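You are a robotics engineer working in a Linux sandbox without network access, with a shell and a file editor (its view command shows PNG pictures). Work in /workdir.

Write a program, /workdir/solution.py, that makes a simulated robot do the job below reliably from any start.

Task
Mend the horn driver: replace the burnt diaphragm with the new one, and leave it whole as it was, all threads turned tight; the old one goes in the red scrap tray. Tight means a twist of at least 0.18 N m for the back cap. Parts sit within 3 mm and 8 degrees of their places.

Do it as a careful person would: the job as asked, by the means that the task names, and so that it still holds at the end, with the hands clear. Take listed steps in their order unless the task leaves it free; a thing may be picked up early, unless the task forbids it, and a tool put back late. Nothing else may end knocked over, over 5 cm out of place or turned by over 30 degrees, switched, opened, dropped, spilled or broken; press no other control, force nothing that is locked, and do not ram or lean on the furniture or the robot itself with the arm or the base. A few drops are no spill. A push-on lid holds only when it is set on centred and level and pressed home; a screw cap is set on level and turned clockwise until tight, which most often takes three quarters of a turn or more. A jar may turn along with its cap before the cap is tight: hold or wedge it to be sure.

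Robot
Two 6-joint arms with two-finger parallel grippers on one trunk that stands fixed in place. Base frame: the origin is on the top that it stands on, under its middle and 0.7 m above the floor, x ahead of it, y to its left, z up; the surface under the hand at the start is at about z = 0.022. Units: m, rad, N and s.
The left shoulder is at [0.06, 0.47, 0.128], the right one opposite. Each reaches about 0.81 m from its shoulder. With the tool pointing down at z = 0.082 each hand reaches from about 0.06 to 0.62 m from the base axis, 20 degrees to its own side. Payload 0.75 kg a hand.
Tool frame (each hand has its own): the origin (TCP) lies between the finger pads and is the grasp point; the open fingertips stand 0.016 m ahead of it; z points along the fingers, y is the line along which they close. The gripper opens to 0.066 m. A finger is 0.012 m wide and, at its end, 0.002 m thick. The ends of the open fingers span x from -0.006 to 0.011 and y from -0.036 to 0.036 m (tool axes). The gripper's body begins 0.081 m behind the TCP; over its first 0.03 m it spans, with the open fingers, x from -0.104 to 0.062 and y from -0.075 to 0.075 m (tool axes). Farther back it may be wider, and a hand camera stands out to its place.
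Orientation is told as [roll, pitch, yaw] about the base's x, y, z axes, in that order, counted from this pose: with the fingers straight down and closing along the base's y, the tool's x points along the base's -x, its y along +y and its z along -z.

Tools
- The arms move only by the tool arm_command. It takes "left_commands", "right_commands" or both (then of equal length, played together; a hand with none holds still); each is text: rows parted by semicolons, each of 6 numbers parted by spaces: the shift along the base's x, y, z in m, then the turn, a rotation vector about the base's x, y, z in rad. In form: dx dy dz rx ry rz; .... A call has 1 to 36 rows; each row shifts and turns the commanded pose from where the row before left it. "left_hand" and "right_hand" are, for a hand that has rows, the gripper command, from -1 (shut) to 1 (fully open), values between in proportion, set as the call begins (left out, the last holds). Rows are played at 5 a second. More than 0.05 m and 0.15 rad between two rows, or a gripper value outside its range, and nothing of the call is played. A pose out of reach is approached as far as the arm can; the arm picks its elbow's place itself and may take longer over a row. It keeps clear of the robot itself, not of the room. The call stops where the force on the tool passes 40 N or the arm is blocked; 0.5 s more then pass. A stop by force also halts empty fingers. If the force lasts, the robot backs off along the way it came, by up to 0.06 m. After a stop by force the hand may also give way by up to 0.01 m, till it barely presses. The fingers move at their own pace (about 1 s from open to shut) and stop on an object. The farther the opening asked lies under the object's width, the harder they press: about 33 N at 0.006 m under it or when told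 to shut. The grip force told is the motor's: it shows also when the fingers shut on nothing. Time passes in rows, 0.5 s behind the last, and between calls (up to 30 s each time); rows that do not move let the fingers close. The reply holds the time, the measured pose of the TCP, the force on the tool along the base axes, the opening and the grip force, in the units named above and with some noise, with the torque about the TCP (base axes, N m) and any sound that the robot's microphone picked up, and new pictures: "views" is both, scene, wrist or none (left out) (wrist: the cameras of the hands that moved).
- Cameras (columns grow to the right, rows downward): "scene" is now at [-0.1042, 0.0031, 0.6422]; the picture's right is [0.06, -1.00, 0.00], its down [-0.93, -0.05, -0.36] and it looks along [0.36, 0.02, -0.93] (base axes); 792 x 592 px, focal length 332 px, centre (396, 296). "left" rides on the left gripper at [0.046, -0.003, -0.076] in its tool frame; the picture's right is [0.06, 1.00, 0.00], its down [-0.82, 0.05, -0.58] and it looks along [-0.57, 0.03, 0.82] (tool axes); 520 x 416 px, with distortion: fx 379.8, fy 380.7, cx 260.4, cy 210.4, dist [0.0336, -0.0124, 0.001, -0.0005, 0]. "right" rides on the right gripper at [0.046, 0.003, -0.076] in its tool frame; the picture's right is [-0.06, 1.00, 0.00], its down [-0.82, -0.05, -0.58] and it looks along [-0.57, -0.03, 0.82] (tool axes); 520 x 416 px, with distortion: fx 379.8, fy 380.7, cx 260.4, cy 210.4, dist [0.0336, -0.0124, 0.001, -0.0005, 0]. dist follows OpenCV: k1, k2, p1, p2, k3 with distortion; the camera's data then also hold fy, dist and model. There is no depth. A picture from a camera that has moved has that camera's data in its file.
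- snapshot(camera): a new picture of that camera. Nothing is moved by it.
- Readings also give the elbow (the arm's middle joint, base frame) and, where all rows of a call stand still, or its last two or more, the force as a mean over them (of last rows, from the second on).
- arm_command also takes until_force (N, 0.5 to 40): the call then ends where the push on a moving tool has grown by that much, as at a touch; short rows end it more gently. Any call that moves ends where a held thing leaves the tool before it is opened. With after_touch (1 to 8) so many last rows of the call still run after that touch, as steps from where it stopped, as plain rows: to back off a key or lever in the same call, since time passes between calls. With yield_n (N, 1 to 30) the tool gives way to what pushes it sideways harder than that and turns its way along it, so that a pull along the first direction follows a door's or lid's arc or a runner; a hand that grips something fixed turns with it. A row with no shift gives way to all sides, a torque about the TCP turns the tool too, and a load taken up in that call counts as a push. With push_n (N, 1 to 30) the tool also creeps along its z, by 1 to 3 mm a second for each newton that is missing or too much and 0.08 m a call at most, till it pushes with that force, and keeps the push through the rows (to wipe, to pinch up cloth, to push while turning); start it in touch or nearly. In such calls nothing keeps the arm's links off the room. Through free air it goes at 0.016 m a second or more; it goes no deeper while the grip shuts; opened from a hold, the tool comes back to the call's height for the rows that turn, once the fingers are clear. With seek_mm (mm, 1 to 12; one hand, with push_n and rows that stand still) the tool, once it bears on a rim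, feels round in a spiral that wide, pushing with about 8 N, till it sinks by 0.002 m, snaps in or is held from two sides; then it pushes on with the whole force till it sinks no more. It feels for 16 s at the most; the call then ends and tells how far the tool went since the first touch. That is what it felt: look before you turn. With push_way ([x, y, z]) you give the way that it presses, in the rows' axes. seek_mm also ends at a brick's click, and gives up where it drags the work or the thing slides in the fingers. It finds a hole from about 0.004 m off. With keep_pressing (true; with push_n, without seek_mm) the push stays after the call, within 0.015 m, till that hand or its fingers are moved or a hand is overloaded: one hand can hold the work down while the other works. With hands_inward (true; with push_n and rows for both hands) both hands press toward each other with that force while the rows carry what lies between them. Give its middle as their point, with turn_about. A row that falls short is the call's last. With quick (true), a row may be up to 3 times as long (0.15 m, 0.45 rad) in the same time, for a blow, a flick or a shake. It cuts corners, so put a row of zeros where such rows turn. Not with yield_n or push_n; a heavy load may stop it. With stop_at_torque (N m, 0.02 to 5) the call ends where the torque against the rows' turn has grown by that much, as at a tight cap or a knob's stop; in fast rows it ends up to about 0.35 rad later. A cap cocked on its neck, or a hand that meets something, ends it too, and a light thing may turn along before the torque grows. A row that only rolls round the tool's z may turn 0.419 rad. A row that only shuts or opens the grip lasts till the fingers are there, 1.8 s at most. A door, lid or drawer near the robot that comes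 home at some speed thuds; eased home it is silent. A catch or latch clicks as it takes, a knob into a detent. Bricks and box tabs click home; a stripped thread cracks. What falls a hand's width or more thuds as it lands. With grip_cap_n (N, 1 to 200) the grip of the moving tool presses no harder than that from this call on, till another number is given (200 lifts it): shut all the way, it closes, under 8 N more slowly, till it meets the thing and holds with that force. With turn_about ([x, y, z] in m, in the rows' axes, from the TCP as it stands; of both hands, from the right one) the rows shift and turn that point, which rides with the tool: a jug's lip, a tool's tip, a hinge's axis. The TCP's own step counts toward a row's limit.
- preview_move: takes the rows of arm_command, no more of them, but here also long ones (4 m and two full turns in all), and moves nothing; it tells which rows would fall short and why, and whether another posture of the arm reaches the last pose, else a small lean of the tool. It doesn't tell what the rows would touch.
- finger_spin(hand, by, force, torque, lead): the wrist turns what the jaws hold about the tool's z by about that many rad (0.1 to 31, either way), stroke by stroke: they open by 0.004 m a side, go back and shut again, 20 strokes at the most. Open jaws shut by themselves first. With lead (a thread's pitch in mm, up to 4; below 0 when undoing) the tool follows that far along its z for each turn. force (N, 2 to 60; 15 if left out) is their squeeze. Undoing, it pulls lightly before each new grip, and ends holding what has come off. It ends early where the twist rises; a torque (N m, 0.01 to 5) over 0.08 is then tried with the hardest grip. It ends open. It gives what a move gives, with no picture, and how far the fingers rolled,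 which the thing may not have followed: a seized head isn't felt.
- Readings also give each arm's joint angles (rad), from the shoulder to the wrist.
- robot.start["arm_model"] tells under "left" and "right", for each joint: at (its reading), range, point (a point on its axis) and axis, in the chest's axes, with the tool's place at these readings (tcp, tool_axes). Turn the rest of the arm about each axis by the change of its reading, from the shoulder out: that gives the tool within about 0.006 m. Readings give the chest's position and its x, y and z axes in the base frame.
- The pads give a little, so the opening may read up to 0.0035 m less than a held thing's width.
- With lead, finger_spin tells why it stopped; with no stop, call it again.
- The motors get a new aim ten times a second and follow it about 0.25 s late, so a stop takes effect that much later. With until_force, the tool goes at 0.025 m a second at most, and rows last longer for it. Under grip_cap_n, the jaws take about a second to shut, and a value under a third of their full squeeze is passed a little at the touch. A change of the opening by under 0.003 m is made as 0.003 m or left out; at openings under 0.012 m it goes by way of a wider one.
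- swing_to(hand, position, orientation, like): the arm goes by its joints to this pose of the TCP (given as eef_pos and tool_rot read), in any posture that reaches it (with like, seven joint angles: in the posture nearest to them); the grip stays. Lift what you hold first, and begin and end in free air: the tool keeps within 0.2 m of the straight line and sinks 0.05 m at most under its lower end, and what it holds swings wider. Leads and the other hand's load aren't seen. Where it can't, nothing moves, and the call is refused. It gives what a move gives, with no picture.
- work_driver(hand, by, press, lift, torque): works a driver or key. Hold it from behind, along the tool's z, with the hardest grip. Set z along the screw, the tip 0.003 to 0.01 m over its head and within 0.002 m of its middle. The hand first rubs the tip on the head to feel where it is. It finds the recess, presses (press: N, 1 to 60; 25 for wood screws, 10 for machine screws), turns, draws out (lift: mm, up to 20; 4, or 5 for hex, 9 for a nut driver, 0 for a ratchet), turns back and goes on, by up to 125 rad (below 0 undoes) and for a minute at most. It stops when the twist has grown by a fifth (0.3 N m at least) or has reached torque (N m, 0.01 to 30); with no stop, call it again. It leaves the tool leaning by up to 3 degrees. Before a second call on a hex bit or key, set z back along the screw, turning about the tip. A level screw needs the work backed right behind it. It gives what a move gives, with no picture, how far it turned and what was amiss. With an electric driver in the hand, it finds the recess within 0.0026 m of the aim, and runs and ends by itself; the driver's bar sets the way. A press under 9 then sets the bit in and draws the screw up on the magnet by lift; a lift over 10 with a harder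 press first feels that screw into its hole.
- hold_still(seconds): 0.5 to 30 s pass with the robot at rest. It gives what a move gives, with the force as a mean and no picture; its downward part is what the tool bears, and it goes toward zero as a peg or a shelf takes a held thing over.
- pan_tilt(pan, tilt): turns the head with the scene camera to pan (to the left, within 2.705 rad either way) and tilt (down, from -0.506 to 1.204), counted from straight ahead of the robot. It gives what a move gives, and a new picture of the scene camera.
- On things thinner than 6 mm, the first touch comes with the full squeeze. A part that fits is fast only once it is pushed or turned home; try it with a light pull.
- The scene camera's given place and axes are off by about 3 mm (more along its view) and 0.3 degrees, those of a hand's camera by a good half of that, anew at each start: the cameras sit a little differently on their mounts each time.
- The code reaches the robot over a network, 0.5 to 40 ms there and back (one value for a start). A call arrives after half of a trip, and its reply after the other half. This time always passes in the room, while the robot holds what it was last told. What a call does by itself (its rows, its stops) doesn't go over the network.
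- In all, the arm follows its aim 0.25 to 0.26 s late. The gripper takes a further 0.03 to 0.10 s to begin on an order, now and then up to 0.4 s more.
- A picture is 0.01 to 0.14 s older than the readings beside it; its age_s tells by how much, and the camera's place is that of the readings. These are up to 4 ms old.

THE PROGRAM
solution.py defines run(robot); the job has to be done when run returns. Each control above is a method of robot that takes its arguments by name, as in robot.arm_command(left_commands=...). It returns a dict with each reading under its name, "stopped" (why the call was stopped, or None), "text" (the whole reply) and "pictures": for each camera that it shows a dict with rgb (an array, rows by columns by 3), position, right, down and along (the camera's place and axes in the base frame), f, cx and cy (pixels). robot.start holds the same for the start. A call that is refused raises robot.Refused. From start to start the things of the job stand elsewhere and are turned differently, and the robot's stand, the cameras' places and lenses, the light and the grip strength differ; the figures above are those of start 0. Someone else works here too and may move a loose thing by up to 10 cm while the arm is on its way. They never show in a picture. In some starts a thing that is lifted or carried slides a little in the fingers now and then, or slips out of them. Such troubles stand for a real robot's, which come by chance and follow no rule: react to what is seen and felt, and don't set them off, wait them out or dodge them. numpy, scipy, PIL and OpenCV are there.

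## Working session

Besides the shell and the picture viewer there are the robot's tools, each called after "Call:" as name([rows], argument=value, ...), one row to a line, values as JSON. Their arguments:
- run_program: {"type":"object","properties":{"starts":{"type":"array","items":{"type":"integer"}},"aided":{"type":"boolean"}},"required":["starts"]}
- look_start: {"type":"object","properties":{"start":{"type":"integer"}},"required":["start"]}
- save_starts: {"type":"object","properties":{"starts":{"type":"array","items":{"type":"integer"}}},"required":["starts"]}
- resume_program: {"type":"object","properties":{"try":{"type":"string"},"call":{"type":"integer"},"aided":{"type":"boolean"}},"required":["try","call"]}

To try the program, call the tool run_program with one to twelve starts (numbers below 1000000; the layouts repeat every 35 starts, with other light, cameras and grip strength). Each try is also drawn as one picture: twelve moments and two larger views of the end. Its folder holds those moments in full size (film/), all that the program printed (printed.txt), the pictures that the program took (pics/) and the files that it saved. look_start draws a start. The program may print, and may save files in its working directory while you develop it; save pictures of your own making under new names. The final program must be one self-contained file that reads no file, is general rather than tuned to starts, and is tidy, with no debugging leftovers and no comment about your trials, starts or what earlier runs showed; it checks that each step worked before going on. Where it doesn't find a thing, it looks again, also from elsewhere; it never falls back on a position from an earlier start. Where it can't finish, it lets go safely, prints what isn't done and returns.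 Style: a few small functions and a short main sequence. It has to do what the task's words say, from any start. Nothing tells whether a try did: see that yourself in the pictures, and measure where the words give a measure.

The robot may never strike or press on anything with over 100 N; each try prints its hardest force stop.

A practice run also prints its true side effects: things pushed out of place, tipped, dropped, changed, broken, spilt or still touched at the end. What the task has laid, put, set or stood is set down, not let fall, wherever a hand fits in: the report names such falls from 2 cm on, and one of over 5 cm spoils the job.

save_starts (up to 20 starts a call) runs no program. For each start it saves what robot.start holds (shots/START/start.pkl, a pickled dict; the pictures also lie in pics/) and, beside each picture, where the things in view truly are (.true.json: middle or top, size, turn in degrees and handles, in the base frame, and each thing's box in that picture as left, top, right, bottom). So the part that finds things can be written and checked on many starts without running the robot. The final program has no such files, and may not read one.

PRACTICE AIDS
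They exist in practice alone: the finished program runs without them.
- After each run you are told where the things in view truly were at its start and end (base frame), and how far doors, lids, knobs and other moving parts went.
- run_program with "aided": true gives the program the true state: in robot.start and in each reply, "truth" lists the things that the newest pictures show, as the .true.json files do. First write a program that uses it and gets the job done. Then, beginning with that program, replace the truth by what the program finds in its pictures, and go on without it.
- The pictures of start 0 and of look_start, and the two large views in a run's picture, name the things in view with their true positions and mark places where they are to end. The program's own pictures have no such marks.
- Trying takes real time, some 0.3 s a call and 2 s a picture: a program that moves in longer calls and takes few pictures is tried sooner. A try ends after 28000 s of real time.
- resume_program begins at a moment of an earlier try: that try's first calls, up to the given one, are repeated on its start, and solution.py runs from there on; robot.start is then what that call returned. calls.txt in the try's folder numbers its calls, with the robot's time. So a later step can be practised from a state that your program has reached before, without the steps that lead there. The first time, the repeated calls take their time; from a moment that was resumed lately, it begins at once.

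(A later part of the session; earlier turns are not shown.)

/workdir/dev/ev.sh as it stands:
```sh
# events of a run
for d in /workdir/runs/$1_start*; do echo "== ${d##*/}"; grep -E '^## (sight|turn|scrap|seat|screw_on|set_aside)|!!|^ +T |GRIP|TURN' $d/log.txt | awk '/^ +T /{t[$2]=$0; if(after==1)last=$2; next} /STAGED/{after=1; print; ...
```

```bash
cd /workdir; ls; ls runs | tail -5; wc -l src/*; sh dev/ev.sh 028 | head -200
```

```text
dev
pics
runs
shots
solution.py
src
start0
028_start30
028_start32
028_start34
028_start6
028_start8
  225 src/1_vision.py
  168 src/2_things.py
  181 src/3_arm.py
   79 src/4_scene.py
  497 src/5_job.py
   77 src/9_debug.py
 1227 total
== 028_start19

set_aside back: G(2.37 0.0 0.987) !! STAGED DROP back cap [232.8 -1.4 90.3] 
 T burnt diaphragm [0.14, -0.05, 0.059] -90.0 0
sight[233.0-0.8 
set_aside back: G(2.37 0.0 1.008) 
set_aside clamp: G(-3.14 0.0 0.984) !! STAGED DROP clamp ring [232.9 -133.9 89.2] 
 T clamp ring [0.232, -0.137, 0.005] -130.0 0
sight[232.2-134.1 
set_aside clamp: G(-3.14 0.0 1.002) 
scrap burnt: G(-3.14 0.0 0.984) !! STAGED DROP burnt diaphragm [59.0 -245.7 79.6] 
 T burnt diaphragm [0.061, -0.249, 0.009] -123.0 0
sight[59.1-246.8 
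scrap burnt: G(-3.14 0.0 1.007) 
seat new: G(3.14 0.0 1.007) G(-3.14 0.0 1.003) !! STAGED DROP new diaphragm [107.8 98.1 101.0] 
 T new diaphragm [0.101, 0.088, 0.016] -96.0 15
sight[107.996.5 
seat new: G(-3.14 0.0 1.008) !! TROUBLE stopped in row 1 (left hand): the force on the tool passed its limit at 49 N (the readings are from after the stop)
sight[96.188.3 
seat new: G(0.0 0.0 1.008) 
seat clamp: G(-3.14 0.0 1.004) !! STAGED DROP clamp ring [217.6 -127.0 102.3] 
 T clamp ring [0.218, -0.15, 0.005] -83.0 0
sight[217.7-127.0 
seat clamp: G(-3.14 0.0 1.008) !! TROUBLE stopped in row 9 (right hand): the held thing left the tool
sight[218.4-146.1 
seat clamp: G(-3.14 0.0 1.008) 
screw_on back: 
seat back: G(2.37 0.0 1.008) !! STAGED DROP back cap [140.3 -48.8 86.2] 
 T back cap [0.14, -0.05, 0.074] 19.0 0
sight[139.7-50.2 
screw_on back: 
seat back: G(2.38 0.0 0.987) 

== 028_start30

set_aside back: G(2.37 0.0 0.988) !! STAGED DROP back cap [235.1 0.6 93.6] 
 T burnt diaphragm [0.14, -0.05, 0.059] -90.0 0
sight[235.80.9 
set_aside back: G(2.0 0.0 1.008) 
set_aside clamp: G(-3.14 0.0 0.985) !! STAGED DROP clamp ring [233.6 -123.8 89.8] 
 T clamp ring [0.246, -0.114, 0.005] -113.0 0
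sight[233.6-123.9 
set_aside clamp: G(-2.36 0.3 1.008) 
scrap burnt: G(-3.14 0.0 0.985) !! STAGED DROP burnt diaphragm [141.6 -43.5 89.7] 
 T burnt diaphragm [0.254, -0.057, 0.005] -44.0 180
sight[141.0-44.2 sight[182.0-84.0 sight[174.0-18.0 sight[254.0-62.0 
scrap burnt: G(1.96 0.0 0.992) G(-1.18 0.0 0.991) 
seat new: G(-3.14 0.0 1.006) G(-1.96 0.0 1.008) !! STAGED DROP new diaphragm [173.2 70.7 101.5] 
 T new diaphragm [0.179, 0.078, 0.014] -78.0 23
sight[172.269.7 
seat new: G(2.75 0.0 1.008) G(-1.57 0.0 1.002) 
seat clamp: G(-3.14 0.0 1.001) !! STAGED DROP clamp ring [174.1 -74.7 103.8] 
 T clamp ring [0.217, -0.104, 0.005] -138.0 180
sight[174.3-74.4 sight[222.0-102.0 
seat clamp: G(-3.14 0.0 1.007) 
screw_on back: 
seat back: G(1.99 0.0 1.008) !! STAGED DROP back cap [232.2 7.5 101.3] 
 T back cap [0.232, 0.003, 0.023] 50.0 0
sight[232.16.7 
screw_on back: 
seat back: G(2.0 0.0 1.008) 

== 028_start32

set_aside back: G(2.4 0.0 0.981) !! STAGED DROP back cap [232.2 3.4 67.1] 
 T burnt diaphragm [0.14, -0.05, 0.059] -90.0 0
sight[232.33.6 
set_aside back: G(2.77 0.0 1.006) 
set_aside clamp: G(-3.14 0.0 0.979) !! STAGED DROP clamp ring [214.2 -115.3 86.0] 
 T clamp ring [0.221, -0.118, 0.005] -123.0 0
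sight[215.0-115.0 
set_aside clamp: G(-3.14 0.0 1.008) 
scrap burnt: G(-3.14 0.0 0.979) !! STAGED DROP burnt diaphragm [132.8 -93.0 86.7] 
 T burnt diaphragm [0.182, -0.168, 0.005] -37.0 0
sight[133.2-94.6 sight[174.0-164.0 
scrap burnt: G(0.0 0.0 1.008) 
seat new: G(-3.14 0.0 1.006) G(-3.14 0.0 1.004) !! STAGED DROP new diaphragm [141.6 2.6 98.8] 
 T new diaphragm [0.242, 0.057, 0.005] 71.0 0
sight[142.01.6 
turn_up new: G(-3.14 0.0 0.998) !! TROUBLE the new diaphragm is not where it should be
sight[179.7-11.5 sight[236.058.0 
seat new: G(-0.79 0.0 0.994) 
seat clamp: G(-3.14 0.0 1.005) !! STAGED DROP clamp ring [216.8 -116.6 102.7] 
 T clamp ring [0.224, -0.121, 0.005] -83.0 0
sight[217.0-116.2 
seat clamp: G(-3.14 0.0 1.008) 
screw_on back: 
seat back: G(2.77 0.0 1.008) !! STAGED DROP back cap [174.4 -27.2 100.0] 
 T back cap [0.246, 0.019, 0.023] -138.0 180
sight[174.2-27.8 sight[252.022.0 
turn_up back: G(-3.14 0.6 1.008) TURN [232.0 -128.0] [1.57 0.32] 1.9875280830005795
sight[232.0-128.0 
turn_up back: G(0.0 0.0 1.008) TURN [232.0 -128.0] [0.55 0.32] 1.996357963784313
sight[232.0-128.0 
screw_on back: 
seat back: G(1.83 0.0 1.008) 

== 028_start34

set_aside back: G(2.37 0.0 0.992) !! STAGED DROP back cap [144.1 -51.8 86.7] 
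 T back cap [0.14, -0.05, 0.074] 19.0 0
sight[144.1-52.0 
set_aside back: G(2.37 0.0 0.992) 
set_aside clamp: G(-3.14 0.0 0.989) !! STAGED DROP clamp ring [230.6 -175.0 77.4] 
 T clamp ring [0.228, -0.173, 0.005] -86.0 0
sight[230.8-175.7 
set_aside clamp: G(-3.14 0.0 1.008) 
scrap burnt: G(-3.14 0.0 0.990) !! STAGED DROP burnt diaphragm [110.8 -269.3 93.5] 
 T burnt diaphragm [0.108, -0.266, 0.009] -137.0 0
sight[110.9-269.0 
scrap burnt: G(-3.14 0.0 1.008) 
seat new: G(-3.14 0.0 1.005) G(-1.96 0.0 1.008) !! STAGED DROP new diaphragm [148.0 -3.5 99.4] 
 T new diaphragm [0.218, 0.094, 0.005] -141.0 0
sight[148.0-4.4 sight[226.094.0 
seat new: G(0.0 -0.3 1.008) 
seat clamp: G(-3.14 0.0 1.007) !! STAGED DROP clamp ring [231.5 -175.1 102.5] 
 T clamp ring [0.227, -0.173, 0.005] -107.0 0
sight[231.4-175.2 
seat clamp: G(-3.14 0.0 1.007) 
screw_on back: 
seat back: G(1.98 0.0 1.008) !! STAGED DROP back cap [145.0 -52.5 99.6] 
 T back cap [0.14, -0.05, 0.074] 37.0 0
sight[144.9-51.9 
screw_on back: 
seat back: G(2.37 0.0 0.992) 

== 028_start6

set_aside back: G(2.38 0.0 0.992) !! STAGED DROP back cap [231.5 40.2 91.0] 
 T burnt diaphragm [0.14, -0.05, 0.059] -90.0 0
sight[231.840.5 
set_aside back: G(1.98 0.0 1.008) !! TROUBLE the back cap is not where it should be
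sight[231.440.7 
set_aside back: G(2.69 0.0 1.006) 
set_aside clamp: G(-3.14 0.0 0.988) !! STAGED DROP clamp ring [231.9 -133.8 88.3] 
 T clamp ring [0.228, -0.134, 0.005] -81.0 0
sight[231.8-133.9 
set_aside clamp: G(-3.14 0.0 1.008) 
scrap burnt: G(-3.14 0.0 0.989) !! STAGED DROP burnt diaphragm [139.1 -93.7 87.3] 
 T burnt diaphragm [0.121, -0.153, 0.005] 75.0 180
sight[139.3-94.4 sight[132.0-160.0 
scrap burnt: G(1.96 0.0 1.008) 
seat new: G(-3.14 0.0 1.006) G(-2.36 0.0 1.008) !! STAGED DROP new diaphragm [150.9 -47.6 97.3] 
 T new diaphragm [0.249, -0.043, 0.005] -84.0 180
sight[150.2-47.7 sight[256.0-42.0 
turn_up new: G(2.36 0.3 1.005) TURN [244.0 -52.0] [3.14 2.33] 1.9711957651262342
sight[244.0-52.0 
turn_up new: G(2.36 0.3 1.004) !! TROUBLE the hand is blocked
sight[244.3-50.2 
turn_up new: G(-2.36 0.3 1.004) TURN [244.0 -52.0] [3.14 2.33] 1.9716069866230108
sight[244.0-52.0 
turn_up new: G(-2.36 0.3 1.003) !! TROUBLE the hand is blocked
sight[243.4-52.9 
turn_up new: G(-0.79 0.3 1.003) TURN [244.0 -52.0] [3.14 2.33] 1.9727161250703014
sight[244.0-52.0 
turn_up new: G(0.79 0.3 1.004) TURN [244.0 -52.0] [3.14 2.33] 1.9713505866340657
sight[244.0-52.0 
turn_up new: G(0.79 0.3 1.004) TURN [244.0 -52.0] [3.14 2.33] 1.9721829964506288
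sight[244.0-52.0 
turn_up new: G(0.79 0.3 1.003) !! TROUBLE the hand is blocked
sight[243.4-51.2 
turn_up new: G(2.36 0.3 1.004) TURN [244.0 -52.0] [3.14 2.33] 1.9721443085884056
sight[244.0-52.0 
turn_up new: G(2.36 0.3 1.004) !! TROUBLE the hand is blocked
sight[243.6-50.9 
turn_up new: G(-2.36 0.3 1.004) TURN [244.0 -52.0] [3.14 2.33] 1.9715446177694969
sight[244.0-52.0 
turn_up new: G(-2.36 0.3 1.002) !! TROUBLE the hand is blocked
sight[245.4-50.4 
turn_up new: G(-0.79 0.3 1.005) TURN [244.0 -52.0] [3.14 2.33] 1.9715152042266957
sight[244.0-52.0 
turn_up new: G(-0.79 0.3 1.002) TURN [244.0 -52.0] [3.14 2.33] 1.9707044803538396
sight[244.0-52.0 
turn_up new: G(-0.79 0.3 1.004) TURN [244.0 -52.0] [3.14 2.33] 1.9707134192053635
sight[244.0-52.0 
turn_up new: G(-0.79 0.3 1.003) TURN [244.0 -52.0] [3.14 2.33] 1.9706265561736325
sight[244.0-52.0 
turn_up new: G(-0.79 0.3 1.003) TURN [244.0 -52.0] [3.14 2.33] 1.9719192955680156
sight[244.0-52.0 
turn_up new: G(-0.79 0.3 1.003) TURN [244.0 -52.0] [3.14 2.33] 1.9722490217725643
!! TROUBLE the new diaphragm does not come upright
sight[244.0-52.0 
turn_up new: G(-0.79 0.3 1.003) TURN [244.0 -52.0] [3.14 2.33] 1.9714487074268159
sight[244.0-52.0 
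turn_up new: G(-0.39 0.3 1.000) TURN [244.0 -52.0] [3.14 2.33] 1.9714686694180172
sight[244.0-52.0 
turn_up new: G(-0.39 0.3 1.004) TURN [244.0 -52.0] [3.14 2.33] 1.97075492984527
sight[244.0-52.0 
turn_up new: G(-0.39 0.3 1.004) TURN [244.0 -52.0] [3.14 2.33] 1.9713518816522597
sight[244.0-52.0 
turn_up new: G(-0.39 0.3 1.003) TURN [244.0 -52.0] [3.14 2.33] 1.9701217116318168
sight[244.0-52.0 
turn_up new: G(-0.39 0.3 1.004) TURN [244.0 -52.0] [3.14 2.33] 1.9703254158477097
!! TROUBLE the new diaphragm does not come upright

== 028_start8

set_aside back: G(2.4 0.0 1.008) !! STAGED DROP back cap [162.6 9.1 91.2] 
 T burnt diaphragm [0.14, 0.0, 0.059] -90.0 0
sight[162.49.5 sight[240.082.0 
```

```bash
cd /workdir; cat src/1_vision.py src/2_things.py
```

```text
"""Replace a horn driver's diaphragm: cap off, clamp ring off, swap, ring on, cap tight."""
from copy import copy
from dataclasses import dataclass, replace
from itertools import product
from typing import Callable

import cv2
import numpy as np
from numpy.linalg import inv, norm
from scipy.ndimage import distance_transform_edt, gaussian_filter, map_coordinates
from scipy.spatial import ConvexHull
from scipy.spatial.transform import Rotation

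GREY, BLUE, RED, TINT, STRIPE, ANY = range(6)


class Trouble(Exception):
    """A step did not work."""


# ---------------------------------------------------------------- poses (4 x 4 matrices)

def frame(place=(0, 0, 0), turn=(0, 0, 0)):
    pose = np.eye(4)
    pose[:3, :3], pose[:3, 3] = Rotation.from_rotvec(turn).as_matrix(), place
    return pose


def upright(x=0.0, y=0.0, z=0.0, yaw=0.0):
    return frame((x, y, z), (0, 0, yaw))


def placed(pose, place):
    pose = pose.copy()
    pose[:3, 3] = place
    return pose


def carried(pose, points):
    return np.asarray(points)[..., :3] @ pose[:3, :3].T + pose[:3, 3]


def gap(goal, pose):
    """Shift and turn that lead from pose to goal."""
    return np.r_[goal[:3, 3] - pose[:3, 3], Rotation.from_matrix(goal[:3, :3] @ pose[:3, :3].T).as_rotvec()]


def yaw_of(pose):
    return np.arctan2(-pose[0, 1], pose[1, 1])


def lean_of(pose):
    """The turn by which a pose's z leans away from the vertical."""
    return np.cross((0, 0, 1), pose[:3, 2])


def wrapped(angle, period=2 * np.pi):
    return (angle + period / 2) % period - period / 2


DOWN = frame(turn=(0, np.pi, 0))


# ---------------------------------------------------------------- pictures

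class View:
    """A picture with its camera; `pose` is where the camera is."""

    def __init__(self, picture):
        self.pose = np.eye(4)
        self.pose[:3, :3] = Rotation.from_matrix(np.array([picture[k] for k in ("right", "down", "along")]).T).as_matrix()
        self.pose[:3, 3] = picture["position"]
        self.focal = np.array([picture["f"], picture.get("fy", picture["f"])])
        self.centre = np.array([picture["cx"], picture["cy"]])
        self.distortion = picture.get("dist", [0] * 5)
        self.rgb = picture["rgb"] / np.percentile(picture["rgb"], 70)
        self.colours = red, green, blue = [gaussian_filter(self.rgb[..., k], 0.7) for k in range(3)]
        grey = (red + green + blue) / 3
        self.layers = grey, 2 * (blue - red), 2 * (red - green), 2 * (blue - red) / (grey + 0.1)
        self.hidden = np.zeros(grey.shape, np.uint8)

    def pixels(self, points):
        local = carried(inv(self.pose), points)
        x, y = np.moveaxis(local[..., :2] / np.maximum(local[..., 2:], 0.005), -1, 0)
        k1, k2, p1, p2, _ = self.distortion
        r = np.minimum(x * x + y * y, 2)
        scale = 1 + r * (k1 + r * k2)
        bent = x * scale + 2 * p1 * x * y + p2 * (r + 2 * x * x), y * scale + p1 * (r + 2 * y * y) + 2 * p2 * x * y
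        return np.stack(bent, -1) * self.focal + self.centre

    def without(self, *bodies):
        """The same view with these convex bodies masked out."""
        view = copy(self)
        view.hidden = self.hidden.copy()
        for points in bodies:
            hull = cv2.convexHull(np.round(self.pixels(points)).astype(np.int32))
            cv2.fillConvexPoly(view.hidden, hull, 1)
            cv2.polylines(view.hidden, [hull], True, 1, 5)
        return view


def sample(image, pixels, outside=np.nan):
    return map_coordinates(image, [pixels[..., 1], pixels[..., 0]], order=1, cval=outside)


# An edge model has one row per point: place, direction, colour layer. The layer is higher to the left.

def circle(radius, z, layer=GREY, sign=1, at=(0, 0), n=60):
    a = np.linspace(0, 2 * np.pi, n, endpoint=False)
    return np.c_[at[0] + radius * np.cos(a), at[1] + radius * np.sin(a), np.full(n, z),
                 -sign * np.sin(a), sign * np.cos(a), np.zeros(n), np.full(n, layer)]


def path(corners, layer=GREY, n=16):
    corners = np.array(corners, float)
    return np.vstack([np.c_[a + np.linspace(0.1, 0.9, n)[:, None] * (b - a), np.tile((b - a) / norm(b - a), (n, 1)),
                            np.full(n, layer)] for a, b in zip(corners, corners[1:])])


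def box(x0, x1, y0, y1, z, layer, n):
    return path([(x1, y0, z), (x1, y1, z), (x0, y1, z), (x0, y0, z), (x1, y0, z)], layer, n)


def cylinder(radius, low, high):
    return np.vstack([circle(radius, low), circle(radius, high)])


def outline(radius, low, high, eye, layer, sign):
    """A cylinder's silhouette: the foot on the side of the eye, the top on the other."""
    edges = circle(radius, high, layer, sign)
    edges[edges[:, :2] @ eye[:2] > radius ** 2, 2] = low
    return edges


def far_rim(radius, z, eye, layer, sign):
    """That part of a cylinder's top rim below which the wall is out of sight."""
    edges = circle(radius, z, layer, sign, n=80)
    return edges[edges[:, :2] @ eye[:2] < radius ** 2]


def silhouette(body, eye, layer, sign, n=90):
    """Outline of a convex body, given as points, seen from above."""
    corners = body[ConvexHull((body - eye)[:, :2] / (eye - body)[:, 2:]).vertices]
    corners = np.vstack([corners, corners[:1]])
    way = np.r_[0, np.cumsum(norm(np.diff(corners, axis=0), axis=1))]
    points = np.transpose([np.interp(np.linspace(0, way[-1], n + 1), way, column) for column in corners.T])
    steps = np.diff(points, axis=0)
    return np.c_[points[1:] - steps / 2, sign * steps / norm(steps, axis=1, keepdims=True), np.full(n, layer)]


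def edge_pixels(view, edges, pose):
    at = view.pixels(carried(pose, edges))
    along = view.pixels(carried(pose, edges[:, :3] + 1e-4 * edges[:, 3:6])) - at
    return at, along[:, ::-1] * [1, -1] / norm(along, axis=1, keepdims=True)


def contrast(view, edges, at, normal, spread):
    """Step in brightness across each edge at several trial pixels; NaN where it can't be seen."""
    steps = np.zeros(at.shape[:-1])
    for layer in np.unique(edges[:, 6]).astype(int):
        k = edges[:, 6] == layer
        here, across = at[k], spread * normal[k, None]
        if layer == ANY:
            steps[k] = norm([sample(c, here + across) - sample(c, here - across) for c in view.colours], axis=0) / 2
        elif layer == STRIPE:
            beside = [sample(view.layers[GREY], here + side * across) for side in (-2.5, 2.5)]
            steps[k] = sample(view.layers[GREY], here) - np.maximum(*beside)
        else:
            steps[k] = sample(view.layers[layer], here + across) - sample(view.layers[layer], here - across)
    return np.where(sample(view.hidden, at, 1) > 0, np.nan, steps)


def best_of(view, edges, pose, trials, spread):
    """Index of the trial (a copy of the edges' points, moved) that matches the picture best."""
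    normal = edge_pixels(view, edges, pose)[1]
    steps = contrast(view, edges, view.pixels(carried(pose, trials)), normal, spread)
    return np.nan_to_num(np.clip(steps, -0.3, 0.3)).mean(0).argmax()


def slid_to_match(view, edges, pose, reach):
    """Coarse search in the thing's own plane."""
    step = 2.5 * norm(carried(pose, edges).mean(0) - view.pose[:3, 3]) / view.focal[0]
    row = np.arange(-reach, reach + step, step)
    shifts = np.stack(np.meshgrid(row, row, [0]), -1).reshape(-1, 3)
    return pose @ frame(shifts[best_of(view, edges, pose, edges[:, None, :3] + shifts, 2.5)])


def spun_to_match(view, edges, pose, period):
    """Coarse search round the thing's own axis."""
    def score(trial):
        at, normal = edge_pixels(view, edges, trial)
        return np.nan_to_num(np.clip(contrast(view, edges, at[:, None], normal, 2), -0.4, 0.4)).sum()
    return max((pose @ upright(yaw=a) for a in np.arange(-period / 2, period / 2, 0.05)), key=score)


def fit(view, edges, pose, slack, reaches=(8, 5, 3, 2)):
    """Pose that lays the edges on the picture, and the share of them that match.

    slack: expected error of the pose given, as shift and turn in the thing's own axes.
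    """
    slack, middle = np.array(slack, float), frame((0, 0, edges[:, 2].mean()))
    pivot, back = pose @ middle, inv(middle)

    def posed(x):
        return pivot @ frame(x[:3] * slack[:3], x[3:] * slack[3:]) @ back

    x = np.zeros(6)
    for reach in reaches:
        at, normal = edge_pixels(view, edges, posed(x))
        offsets = np.arange(-reach, reach + 0.1, 0.25)
        steps = contrast(view, edges, at[:, None] + normal[:, None] * offsets[:, None], normal, 1.0)
        seen = ~np.isnan(steps).any(1)
        peak = np.nan_to_num(steps).argmax(1)
        good = seen & (steps.max(1) > 0.05) & (peak > 0) & (peak < len(offsets) - 1)
        found = (at + normal * offsets[peak, None])[good]

        def misses(x):
            return ((view.pixels(carried(posed(x), edges[good])) - found) * normal[good]).sum(1)

        for _ in range(4):
            miss = misses(x)
            slopes = np.transpose([(misses(x + step) - miss) * 100 for step in np.eye(6) / 100])
            weighted = slopes.T / (1 + (miss / (0.3 * reach)) ** 2)
            x = x - np.linalg.solve(weighted @ slopes + np.eye(6), weighted @ miss + x)
    return posed(x), np.sum(abs(misses(x)) < 1.0) / max(seen.sum(), 0.25 * len(edges))


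# ---------------------------------------------------------------- the things
# Origins lie in the middle of the underside; red marks and the thick pin lie toward -y.

PIN_OFFSET, PIN_TOP, PLATE = 0.0185, 0.071, (0.05, 0.065)
RED_DOT = circle(0.004, 0.0438, RED, at=(0, -0.0368), n=12)
BACK_ROW, BACK_HEIGHT = 0.3, 0.105      # the bench is clear up to this x; behind it stand things of this height
TRAY_HALF, TRAY_HEIGHT, TRAY_FLOOR = 0.055, 0.025, 0.004


def driver_edges(eye):
    plate = box(-PLATE[0], PLATE[0], -PLATE[1], PLATE[1], 0.0129, BLUE, 30)
    outward = plate[:, [4, 3]] * [1, -1]
    plate[((eye[:2] - plate[:, :2]) * outward).sum(1) > 0, 2] = 0.0009
    return np.vstack([plate, circle(0.0426, 0.0438, n=100), RED_DOT,
                      *(circle(0.0045, 0.0178, at=(0, y), n=12) for y in (-0.0542, 0.0542))])


def finger_edges(width):
    """Outline of both finger tips, in the tool's frame."""
    tip = np.array([(0.0124, 0.0096, -0.003), (0.008, 0.003, 0.0164), (0.008, 0, 0.0164),
                    (-0.0017, 0, 0.0164), (-0.0052, 0.0002, -0.003)]) + (0, width / 2, 0)
    edges = np.vstack([path(tip[:2]), path(tip[2:])])
    return np.vstack([edges * [1, -1, 1, 1, -1, 1, 1], edges * [1, 1, 1, -1, -1, -1, 1]])


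def finger_hulls(width):
    hull = np.array([(0.009, 0, 0.017), (-0.002, 0, 0.017), (0.009, 0.003, 0.017), (-0.015, 0, -0.052),
                     (-0.015, 0.05, -0.052), (0.024, 0.026, -0.052)]) + (0, width / 2, 0)
    return hull, hull * [1, -1, 1]


def hand_points():
    """Points on the outside of the open hand: fingers, rail, body, camera and wrist."""
    fingers = [hull[:3] + (hull[3:] - hull[:3]) * [share, share ** 1.5, share]
               for hull in finger_hulls(0.066) for share in np.linspace(0, 1, 13)]
    rail = product((-0.025, 0.025), np.linspace(-0.075, 0.075, 7), (-0.081, -0.111))
    body = product(np.linspace(-0.104, 0.03, 7), (-0.04, 0, 0.04), (-0.081, -0.111))
    camera = product((0.035, 0.062), (-0.022, 0, 0.022), (-0.065, -0.111))
    wrist = [circle(0.055, -z, n=8)[:, :3] for z in (0.14, 0.17, 0.2, 0.24)]
    return np.vstack([*fingers, *rail, *body, *camera, *wrist])


def cap_edges(eye):
    return np.vstack([circle(0.012, 0.045, STRIPE), outline(0.03, 0, 0.031, eye, GREY, -1)])


def ring_edges(eye):
    return np.vstack([far_rim(0.0235, 0.009, eye, ANY, 1), circle(0.0145, 0.009, ANY)])


def new_edges(eye):
    return np.vstack([far_rim(0.0235, 0.01, eye, BLUE, 1), circle(0.0138, 0.01, BLUE, -1)])


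def burnt_edges(eye):
    return np.vstack([far_rim(0.0235, 0.01, eye, ANY, 1), circle(0.0138, 0.01, GREY, -1)])


def holes(thick, thin, z):
    return np.vstack([circle(thick, z, ANY, at=(0, -PIN_OFFSET), n=14), circle(thin, z, ANY, at=(0, PIN_OFFSET), n=14)])


RING_MARKS = holes(0.0026, 0.0026, 0.009)
DIAPHRAGM_MARKS = np.vstack([holes(0.0026, 0.0018, 0.01),
                             *(box(x - 0.003, x + 0.003, -0.0232, -0.0154, 0.01, RED, 4) for x in (-0.0085, 0.0085))])


@dataclass(eq=False)
class Part:
    name: str
    radius: float
    height: float
    wall: float             # height of its widest part
    seat: float             # height of its underside when it is set on the driver
    width: float            # where it is gripped
    grip: tuple             # the TCP in its frame: to the side of the camera's opposite, and up
    edges: Callable         # round edges, as seen from a point
    marks: np.ndarray       # edges that show how it is turned
    period: float           # turn after which it looks the same
    blueness: int           # whether it is more or less blue than the bench
    tilt: float = 0         # how far it lies tipped over, toward its x
    middle: float = 0       # height of the middle of its wall when it does


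CAP = Part("back cap", 0.03, 0.045, 0.031, 0.051, 0.041, (0, 0.051), cap_edges, np.zeros((0, 7)), 0, 1)
RING = Part("clamp ring", 0.0235, 0.009, 0.009, 0.064, 0.046, (0.0025, 0.018), ring_edges, RING_MARKS, np.pi, -1)
BURNT = Part("burnt diaphragm", 0.0235, 0.01, 0.01, 0.054, 0.046, (0.0025, 0.018), burnt_edges, DIAPHRAGM_MARKS, 2 * np.pi, 1)
NEW = Part("new diaphragm", 0.0235, 0.01, 0.01, 0.054, 0.046, (0.0025, 0.018), new_edges, DIAPHRAGM_MARKS, 2 * np.pi, 1)


def tumbled(part, tilt):
    """A part lying tipped over, as a part of its own that is gripped across its wall."""
    hull = np.vstack([cylinder(part.radius, 0, part.wall), circle(0.02, part.height)])
    body = carried(frame(turn=(0, tilt, 0)) @ upright(z=-part.wall / 2), hull)
    middle = -body[:, 2].min()
    body[:, 2] += middle
    mouth, layer = [circle(0.0277, 0.045, GREY, -1)] * (tilt == np.pi), BLUE if part is CAP else TINT
    return replace(part, height=body[:, 2].max(), width=2 * part.radius, grip=(0, middle + 0.008), period=0, tilt=tilt,
                   middle=middle, edges=lambda eye: np.vstack([silhouette(body, eye, layer, part.blueness), *mouth]))


FLIPPED = replace(NEW, period=0, tilt=np.pi, middle=NEW.wall / 2)


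def eye_in(view, pose):
    return (inv(pose) @ view.pose)[:3, 3]


def fit_part(view, part, pose, reach, tilt=0.02, depth=0.004):
    """Pose of a part that lies within reach of the pose given, and how well it matches."""
    pose = slid_to_match(view, part.edges(eye_in(view, pose)), pose, reach)
    edges = part.edges(eye_in(view, pose))
    pose, match = fit(view, edges, pose, [0.005, 0.005, depth, tilt, tilt, 0.2 * (0 < part.tilt < np.pi)])
    if not part.period:
        return pose, match
    pose = spun_to_match(view, part.marks, pose, part.period)
    edges = np.vstack([part.edges(eye_in(view, pose)), part.marks])
    return fit(view, edges, pose, [0.005, 0.005, depth, tilt, tilt, 0.1], (6, 4, 3, 2))


def fits_askew(view, part, pose, reach):
    """Poses that match a part which may have come to rest higher, or leaning; level ones first."""
    for (lean, ways), z in product(((0, 1), (0.25, 4), (0.65, 8)), (0, 0.01)):
        for a in np.arange(ways) * 2 * np.pi / ways:
            seen, match = fit_part(view, part, pose @ frame((0, 0, z), (lean * np.cos(a), lean * np.sin(a), 0)), reach, 0.08, 0.01)
            if match > 0.65 + lean / 5:
                yield seen


def fits_tumbled(view, part, place, reach):
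    """Ways of lying tipped over, with their poses, that match a part; the best first."""
    fits = []
    for tilt in (np.pi, 2.17, np.pi / 2) if part is CAP else (np.pi / 2,):
        lying = tumbled(part, tilt)
        for yaw in np.arange(-2, 10 if part is CAP else 4) * np.pi / 6 if tilt < np.pi else (0,):
            pose = fit_part(view, lying, place @ upright(yaw=yaw), reach, 0.01)[0]
            fits.append((lying, *fit_part(view, lying, pose, 0.002, 0.01)))
    return [(lying, pose) for lying, pose, match in sorted(fits, key=lambda fit: -fit[2]) if match > 0.62]


def face_up(view, pose):
    """Whether a diaphragm shows its red marks."""
    marks = carried(pose, [(x, -0.019, 0.01) for x in (-0.0085, 0.0085)])
    return sample(view.layers[RED], view.pixels(marks), 0).min() > 0.2


def fit_driver(view, pose, reach, top, tilt):
    """top: radius and height of what stands on the driver's neck."""
    edges = driver_edges(eye_in(view, pose))
    pose = slid_to_match(view, edges, pose, reach)
    view = view.without(carried(pose, cylinder(top[0], 0.045, top[1])))
    return fit(view, edges, pose, [0.02, 0.02, 0.01, tilt, tilt, 0.1], (12, 8, 5, 3, 2))


def fit_tray(view, pose):
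    """Pose of the scrap tray near the one given, and how well it covers what is red in the picture."""
    row = np.arange(-45, 46) * 0.002
    points = np.array(list(product(row, row, [TRAY_HEIGHT])))
    points = points[sample(view.hidden, view.pixels(carried(pose, points)), 1) == 0]
    redness = sample(view.layers[RED] / (view.layers[GREY] + 0.1), view.pixels(carried(pose, points)), 0)

    def match(shift):
        return np.nan_to_num(np.corrcoef(redness, abs(points[:, :2] - shift).max(1) < TRAY_HALF)[0, 1])

    shift = max(product(row[abs(row) < 0.021], repeat=2), key=match)
    return pose @ upright(*shift), match(shift)
```

```bash
cd /workdir; cat src/3_arm.py src/4_scene.py
```

```text
# ---------------------------------------------------------------- the arms

JOINTS = [0, 1, 3, 4, 5, 6]
FRICTION = np.array([2, 16, 6, 1.5, 3, 1]) / 1000           # how far each joint trails its aim, rad
SCATTER = np.array([0.3, 1.2, 0.7, 0.6, 0.6, 0.15]) / 1000  # error that moving a sticky joint brings, m
WEIGHTS = np.array([1, 1, 0.7, 0.06, 0.06, 0.03])           # what errors of shift and turn count for
OPEN, GRIP = 0.066, 0.03
STILL = np.zeros(6)


def split(twist, pace):
    count = int(min(32, 1 + max(norm(twist[:3]) / pace, norm(twist[3:]) / 0.13)))
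    return [twist / count] * count


class Arm:
    """One arm. `reading` is the tool's pose by the motors, `pose` the same as corrected by its camera."""

    def __init__(self, robot, side):
        self.robot, self.side = robot, side
        self.model = robot.start["arm_model"][side]
        self.shoulder, self.outward = np.array(self.model["point"][0][:2]), 1 if side == "left" else -1
        self.axis, self.bearing, self.aim = DOWN[:3, 2], 0, np.zeros(3)
        self.offset, self.skew = np.zeros(3), np.eye(4)
        self.mount, self.mount_match = np.zeros(3), 0
        self.read(robot.start)

    def read(self, reply):
        turn = Rotation.from_euler("xyz", reply[self.side + "_tool_rot"]).as_rotvec()
        self.reading = frame(reply[self.side + "_eef_pos"], turn) @ DOWN
        self.angles = np.array(reply[self.side + "_joint angles"])
        self.width = reply[self.side + "_gripper_width"]
        self.load = -reply[self.side + "_contact_force"][2]
        self.torque = reply[self.side + "_moment"][2]

    @property
    def pose(self):
        return placed(self.skew @ self.reading, self.reading[:3, 3] + self.offset)

    def correct(self, seen, true):
        """Learn the readings' error from a thing whose true pose is known."""
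        pose = true @ inv(seen) @ self.pose
        self.offset, self.skew = pose[:3, 3] - self.reading[:3, 3], placed(pose @ inv(self.reading), 0)

    def twist_to(self, goal):
        return gap(placed(self.skew.T @ goal, goal[:3, 3] - self.offset), self.reading)

    def send(self, rows, opening=None, **options):
        if opening is not None:
            options[self.side + "_hand"] = 2 * opening / OPEN - 1
        options[self.side + "_commands"] = "; ".join(" ".join(f"{v:.5f}" for v in row) for row in rows)
        try:
            reply = self.robot.arm_command(**options)
        except self.robot.Refused as refusal:
            raise Trouble(refusal)
        self.read(reply)
        for row in rows:
            self.aim, self.axis = self.aim + row[:3], Rotation.from_rotvec(row[3:]).apply(self.axis)
        if reply["stopped"]:
            self.axis, self.bearing = self.reading[:3, 2], 0
            if "stop_at_torque" not in options:
                raise Trouble(reply["stopped"])

    def jacobian(self):
        pose, axes, points = np.eye(4), [], []
        for j in JOINTS:
            axes.append(pose[:3, :3] @ self.model["axis"][j])
            points.append(carried(pose, self.model["point"][j]))
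            pose = frame(points[-1], axes[-1] * (self.angles[j] - self.model["at"][j])) @ frame(-points[-1]) @ pose
        return np.vstack([np.cross(axes, carried(pose, self.model["tcp"]) - points).T, np.transpose(axes)])

    def plan(self, goal):
        """Joint steps toward a pose, leaving out joints that would add more error than they take away."""
        effect, miss = WEIGHTS[:, None] * self.jacobian(), WEIGHTS * self.twist_to(goal)
        plans = [np.linalg.lstsq(effect * used, miss, rcond=None)[0] * used for used in product((0, 1), repeat=6)]
        return min(plans, key=lambda steps: norm(effect @ steps - miss) ** 2 + norm(SCATTER[steps != 0]) ** 2)

    def lead(self, steps):
        """How far the aim must run ahead before these joints follow."""
        return self.jacobian() @ (np.sign(steps) * FRICTION)

    def travel(self, goal):
        """A long straight move. Every move leaves the joints unstrained, so that they don't creep later."""
        turn = self.wrist(goal) - self.wrist(self.pose)
        if abs(turn) > 2:
            self.roll(turn)
        twist = self.twist_to(goal)
        self.send(split(twist, 0.025))
        self.send([-self.jacobian() @ np.clip(np.linalg.solve(self.jacobian(), twist) / 2, -FRICTION, FRICTION)])

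    def move(self, goal, pace=0.005):
        """A short straight move with the joints' friction taken up."""
        steps = self.plan(goal)
        self.send([self.lead(steps), *split(self.jacobian() @ steps, pace), STILL, -self.lead(steps)])

    def settle(self, goal, tries=6):
        """Move, and correct by the readings for as long as that helps."""
        self.aim = self.reading[:3, 3]
        for _ in range(tries):
            if self.plan(goal)[:5].any() or abs(self.twist_to(goal)[5]) > 0.01:
                self.move(goal)
            lag = self.aim - self.reading[:3, 3]
            log('   lag', mm(lag)) if norm(lag) > 0.009 else 0
            if norm(lag) > 0.016:
                self.send(split(np.r_[-lag, 0, 0, 0], 0.01))
                raise Trouble("the hand is blocked")

    def roll(self, angle, rise=0.0, pace=0.4, **options):
        """Turn about the wrist's own axis, anticlockwise as seen from above."""
        count = int(abs(angle) / pace) + 1
        self.send([np.r_[-self.axis * rise, -self.axis * angle] / count] * count + [STILL], **options)

    def bear(self, depth):
        """Press down by aiming this far below where the tool rests, with the joints' friction taken up."""
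        shift, self.bearing = np.array([0, 0, self.bearing - depth, 0, 0, 0]), depth
        self.send([shift + self.lead(np.linalg.solve(self.jacobian(), shift))])

    def grip(self, opening):
        self.send([STILL] * 4, opening)

    def yaw(self):
        return yaw_of(self.pose)

    def easy_yaw(self, pose):
        """The yaw at which the wrist is in the middle of its range."""
        x, y = pose[:2, 3] - self.shoulder
        return np.arctan2(y, x)

    def wrist(self, pose):
        return wrapped(yaw_of(pose) - self.easy_yaw(pose))

    def at_ease(self, pose):
        """Whether the arm reaches a pose with the wrist neither straight nor near a stop."""
        shoulder, elbow, wrist = np.array(self.model["point"])[[1, 3, 5]]
        x, y, z = carried(pose, (0, 0, -norm(self.model["tcp"] - wrist))) - shoulder - self.robot.start["chest position"]
        stretch = norm((x, y, z)) / (norm(elbow - shoulder) + norm(wrist - elbow))
        droop = np.arccos(min(stretch, 1)) - np.arctan2(z, np.hypot(x, y))
        bend = np.arccos(frame(turn=(0, 0, np.arctan2(y, x)))[:3, :3] @ (np.cos(droop), 0, -np.sin(droop)) @ pose[:3, 2])
        return stretch < 0.965 and 0.45 < bend < 2 and abs(self.wrist(pose)) < 2.8

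    def work_yaw(self, pose, along=False):
        """A yaw that keeps the gripper's long side toward the robot; along: closing along the pose's y."""
        yaw = self.easy_yaw(pose) - self.outward
        return yaw + wrapped(yaw_of(pose) - yaw, np.pi) if along else yaw

    def lift(self, height):
        self.move(frame((0, 0, height)) @ self.pose)

    def go_over(self, goal, height):
        """Reach a pose from above, crossing the bench with the TCP at this height or higher."""
        at_the_back = max(goal[0, 3], self.pose[0, 3]) > BACK_ROW - 0.055
        height = max(height, goal[2, 3], (BACK_HEIGHT + 0.04) * at_the_back)
        if norm(gap(goal, self.pose)[:2]) > 0.02 or norm(gap(goal, self.pose)[3:]) > 0.25:
            if self.pose[2, 3] < height - 0.01:
                self.lift(height - self.pose[2, 3])
            self.travel(placed(goal, (*goal[:2, 3], height)))
        if norm(gap(goal, self.pose)[:3]) > 0.04:
            self.travel(frame((0, 0, 0.01)) @ goal)
        self.settle(goal, 3)

    def park(self):
        """Up and to the side, out of the head's view of the bench."""
        goal = upright(0.17, 0.26 * self.outward, 0.26, -self.outward * np.pi / 2) @ DOWN
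        if norm(gap(goal, self.pose)[:3]) > 0.03:
            clear = 0.26 if self.pose[0, 3] > BACK_ROW else 0.16
            if self.pose[2, 3] < clear - 0.01:
                self.lift(clear - self.pose[2, 3])
            self.travel(goal)

    def look(self):
        """A wrist picture with the fingers masked; their outline tells how the camera sits on its mount."""
        view = View(self.robot.snapshot(camera=self.side)["pictures"][self.side])
        if self.mount_match < 0.9 and self.width > OPEN - 0.001:
            edges = finger_edges(self.width)
            seen, match = fit(view, edges, slid_to_match(view, edges, self.reading, 0.007), [0.004] * 3 + [0] * 3, (10, 6, 3, 2))
            if match > self.mount_match:
                self.mount, self.mount_match = (inv(seen) @ self.reading)[:3, 3], match
        view.pose = self.pose @ frame(self.mount) @ inv(self.reading) @ view.pose
        return view.without(*(carried(self.pose, hull) for hull in finger_hulls(self.width)))


# ---------------------------------------------------------------- the bench as the head sees it

CELL = 0.002
BENCH = np.stack(np.meshgrid(np.arange(-0.03, 0.33, CELL), np.arange(-0.36, 0.36, CELL), indexing="ij"), -1)
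PATCH = np.stack(np.meshgrid(*[np.arange(-50, 51) * CELL] * 2, indexing="ij"), -1)


def bench_at(z):
    return np.dstack([BENCH, np.full(BENCH.shape[:2], z)])


def plan_of(view, image, z):
    """A picture layer redrawn as a plan of the bench at one height."""
    return sample(image, view.pixels(bench_at(z)), 0)


def rim_score(plan, distance):
    """How far the plan is higher inside a shape than outside, along most of its rim."""
    bearing = np.arctan2(PATCH[..., 1], PATCH[..., 0])
    scores = []
    for sector in np.arange(8) * np.pi / 4:
        rim = (abs(wrapped(bearing - sector)) < np.pi / 8) & (abs(distance) < 0.008) & (abs(distance) > 0.001)
        inner, outer = rim & (distance < 0), rim & (distance > 0)
        scores.append(cv2.filter2D(plan, -1, inner / inner.sum() - outer / outer.sum()))
    return np.sort(scores, axis=0)[:6].mean(0)


def find_box(view, layer, half, z):
    """Pose on the bench of the best rectangle of this colour and size."""
    plan, trials = plan_of(view, view.layers[layer], z), []
    for yaw in np.arange(-np.pi / 2, np.pi / 2, 0.15):
        score = rim_score(plan, (abs(PATCH @ upright(yaw=yaw)[:2, :2]) - half).max(-1))
        trials.append((score.max(), *BENCH.reshape(-1, 2)[score.argmax()], yaw))
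    _, x, y, yaw = max(trials)
    return upright(x, y, 0, yaw)


def find_driver(view):
    """Pose of the driver and how well it matches; the red dot tells which way round it stands."""
    plate = find_box(view, BLUE, PLATE, 0.0129)
    pose = max(plate, plate @ upright(yaw=np.pi), key=lambda way: sample(view.layers[RED], view.pixels(carried(way, RED_DOT)), 0).max())
    return fit(view, driver_edges(eye_in(view, pose)), pose, [0.005, 0.005, 0, 0, 0, 0.1], (3, 2))


def distance_from(pose):
    return norm(BENCH - pose[:2, 3], axis=-1)


def beside(points, pose, half=0.0):
    """How far points lie outside a rectangle, as seen from above; below 0 inside."""
    beyond = abs(carried(inv(pose), points)[..., :2]) - half
    return norm(np.maximum(beyond, 0), axis=-1) + np.minimum(beyond.max(-1), 0)


def likeness(view, part):
    """Plan of how much each place looks like this part."""
    plan = part.blueness * plan_of(view, view.layers[BLUE], part.height / 2)
    return rim_score(plan, norm(PATCH, axis=-1) - part.radius).clip(0)


def likely_places(score, near, taken):
    """The best places of a plan, near ones preferred. taken: poses of other things."""
    score = score * np.exp(-(distance_from(near) / 0.3) ** 2) * (distance_from(upright()) > 0.07) * (BENCH[..., 0] < BACK_ROW + 0.01)
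    for pose in taken:
        score[distance_from(pose) < 0.04] = 0
    for _ in range(4):
        pose = upright(*BENCH.reshape(-1, 2)[score.argmax()])
        yield pose
        score[distance_from(pose) < 0.03] = 0


def bare_wood(view):
    """Plan of where the bench top shows its own colour."""
    colour = np.dstack([plan_of(view, gaussian_filter(view.rgb[..., k], 1.5), 0) for k in range(3)]) + 1e-3
    tint = colour / colour.sum(-1, keepdims=True)
    other = norm(tint - np.median(tint, axis=(0, 1)), axis=-1) > 0.022
    return cv2.morphologyEx(other.astype(np.uint8), cv2.MORPH_OPEN, np.ones((7, 7))) == 0
```

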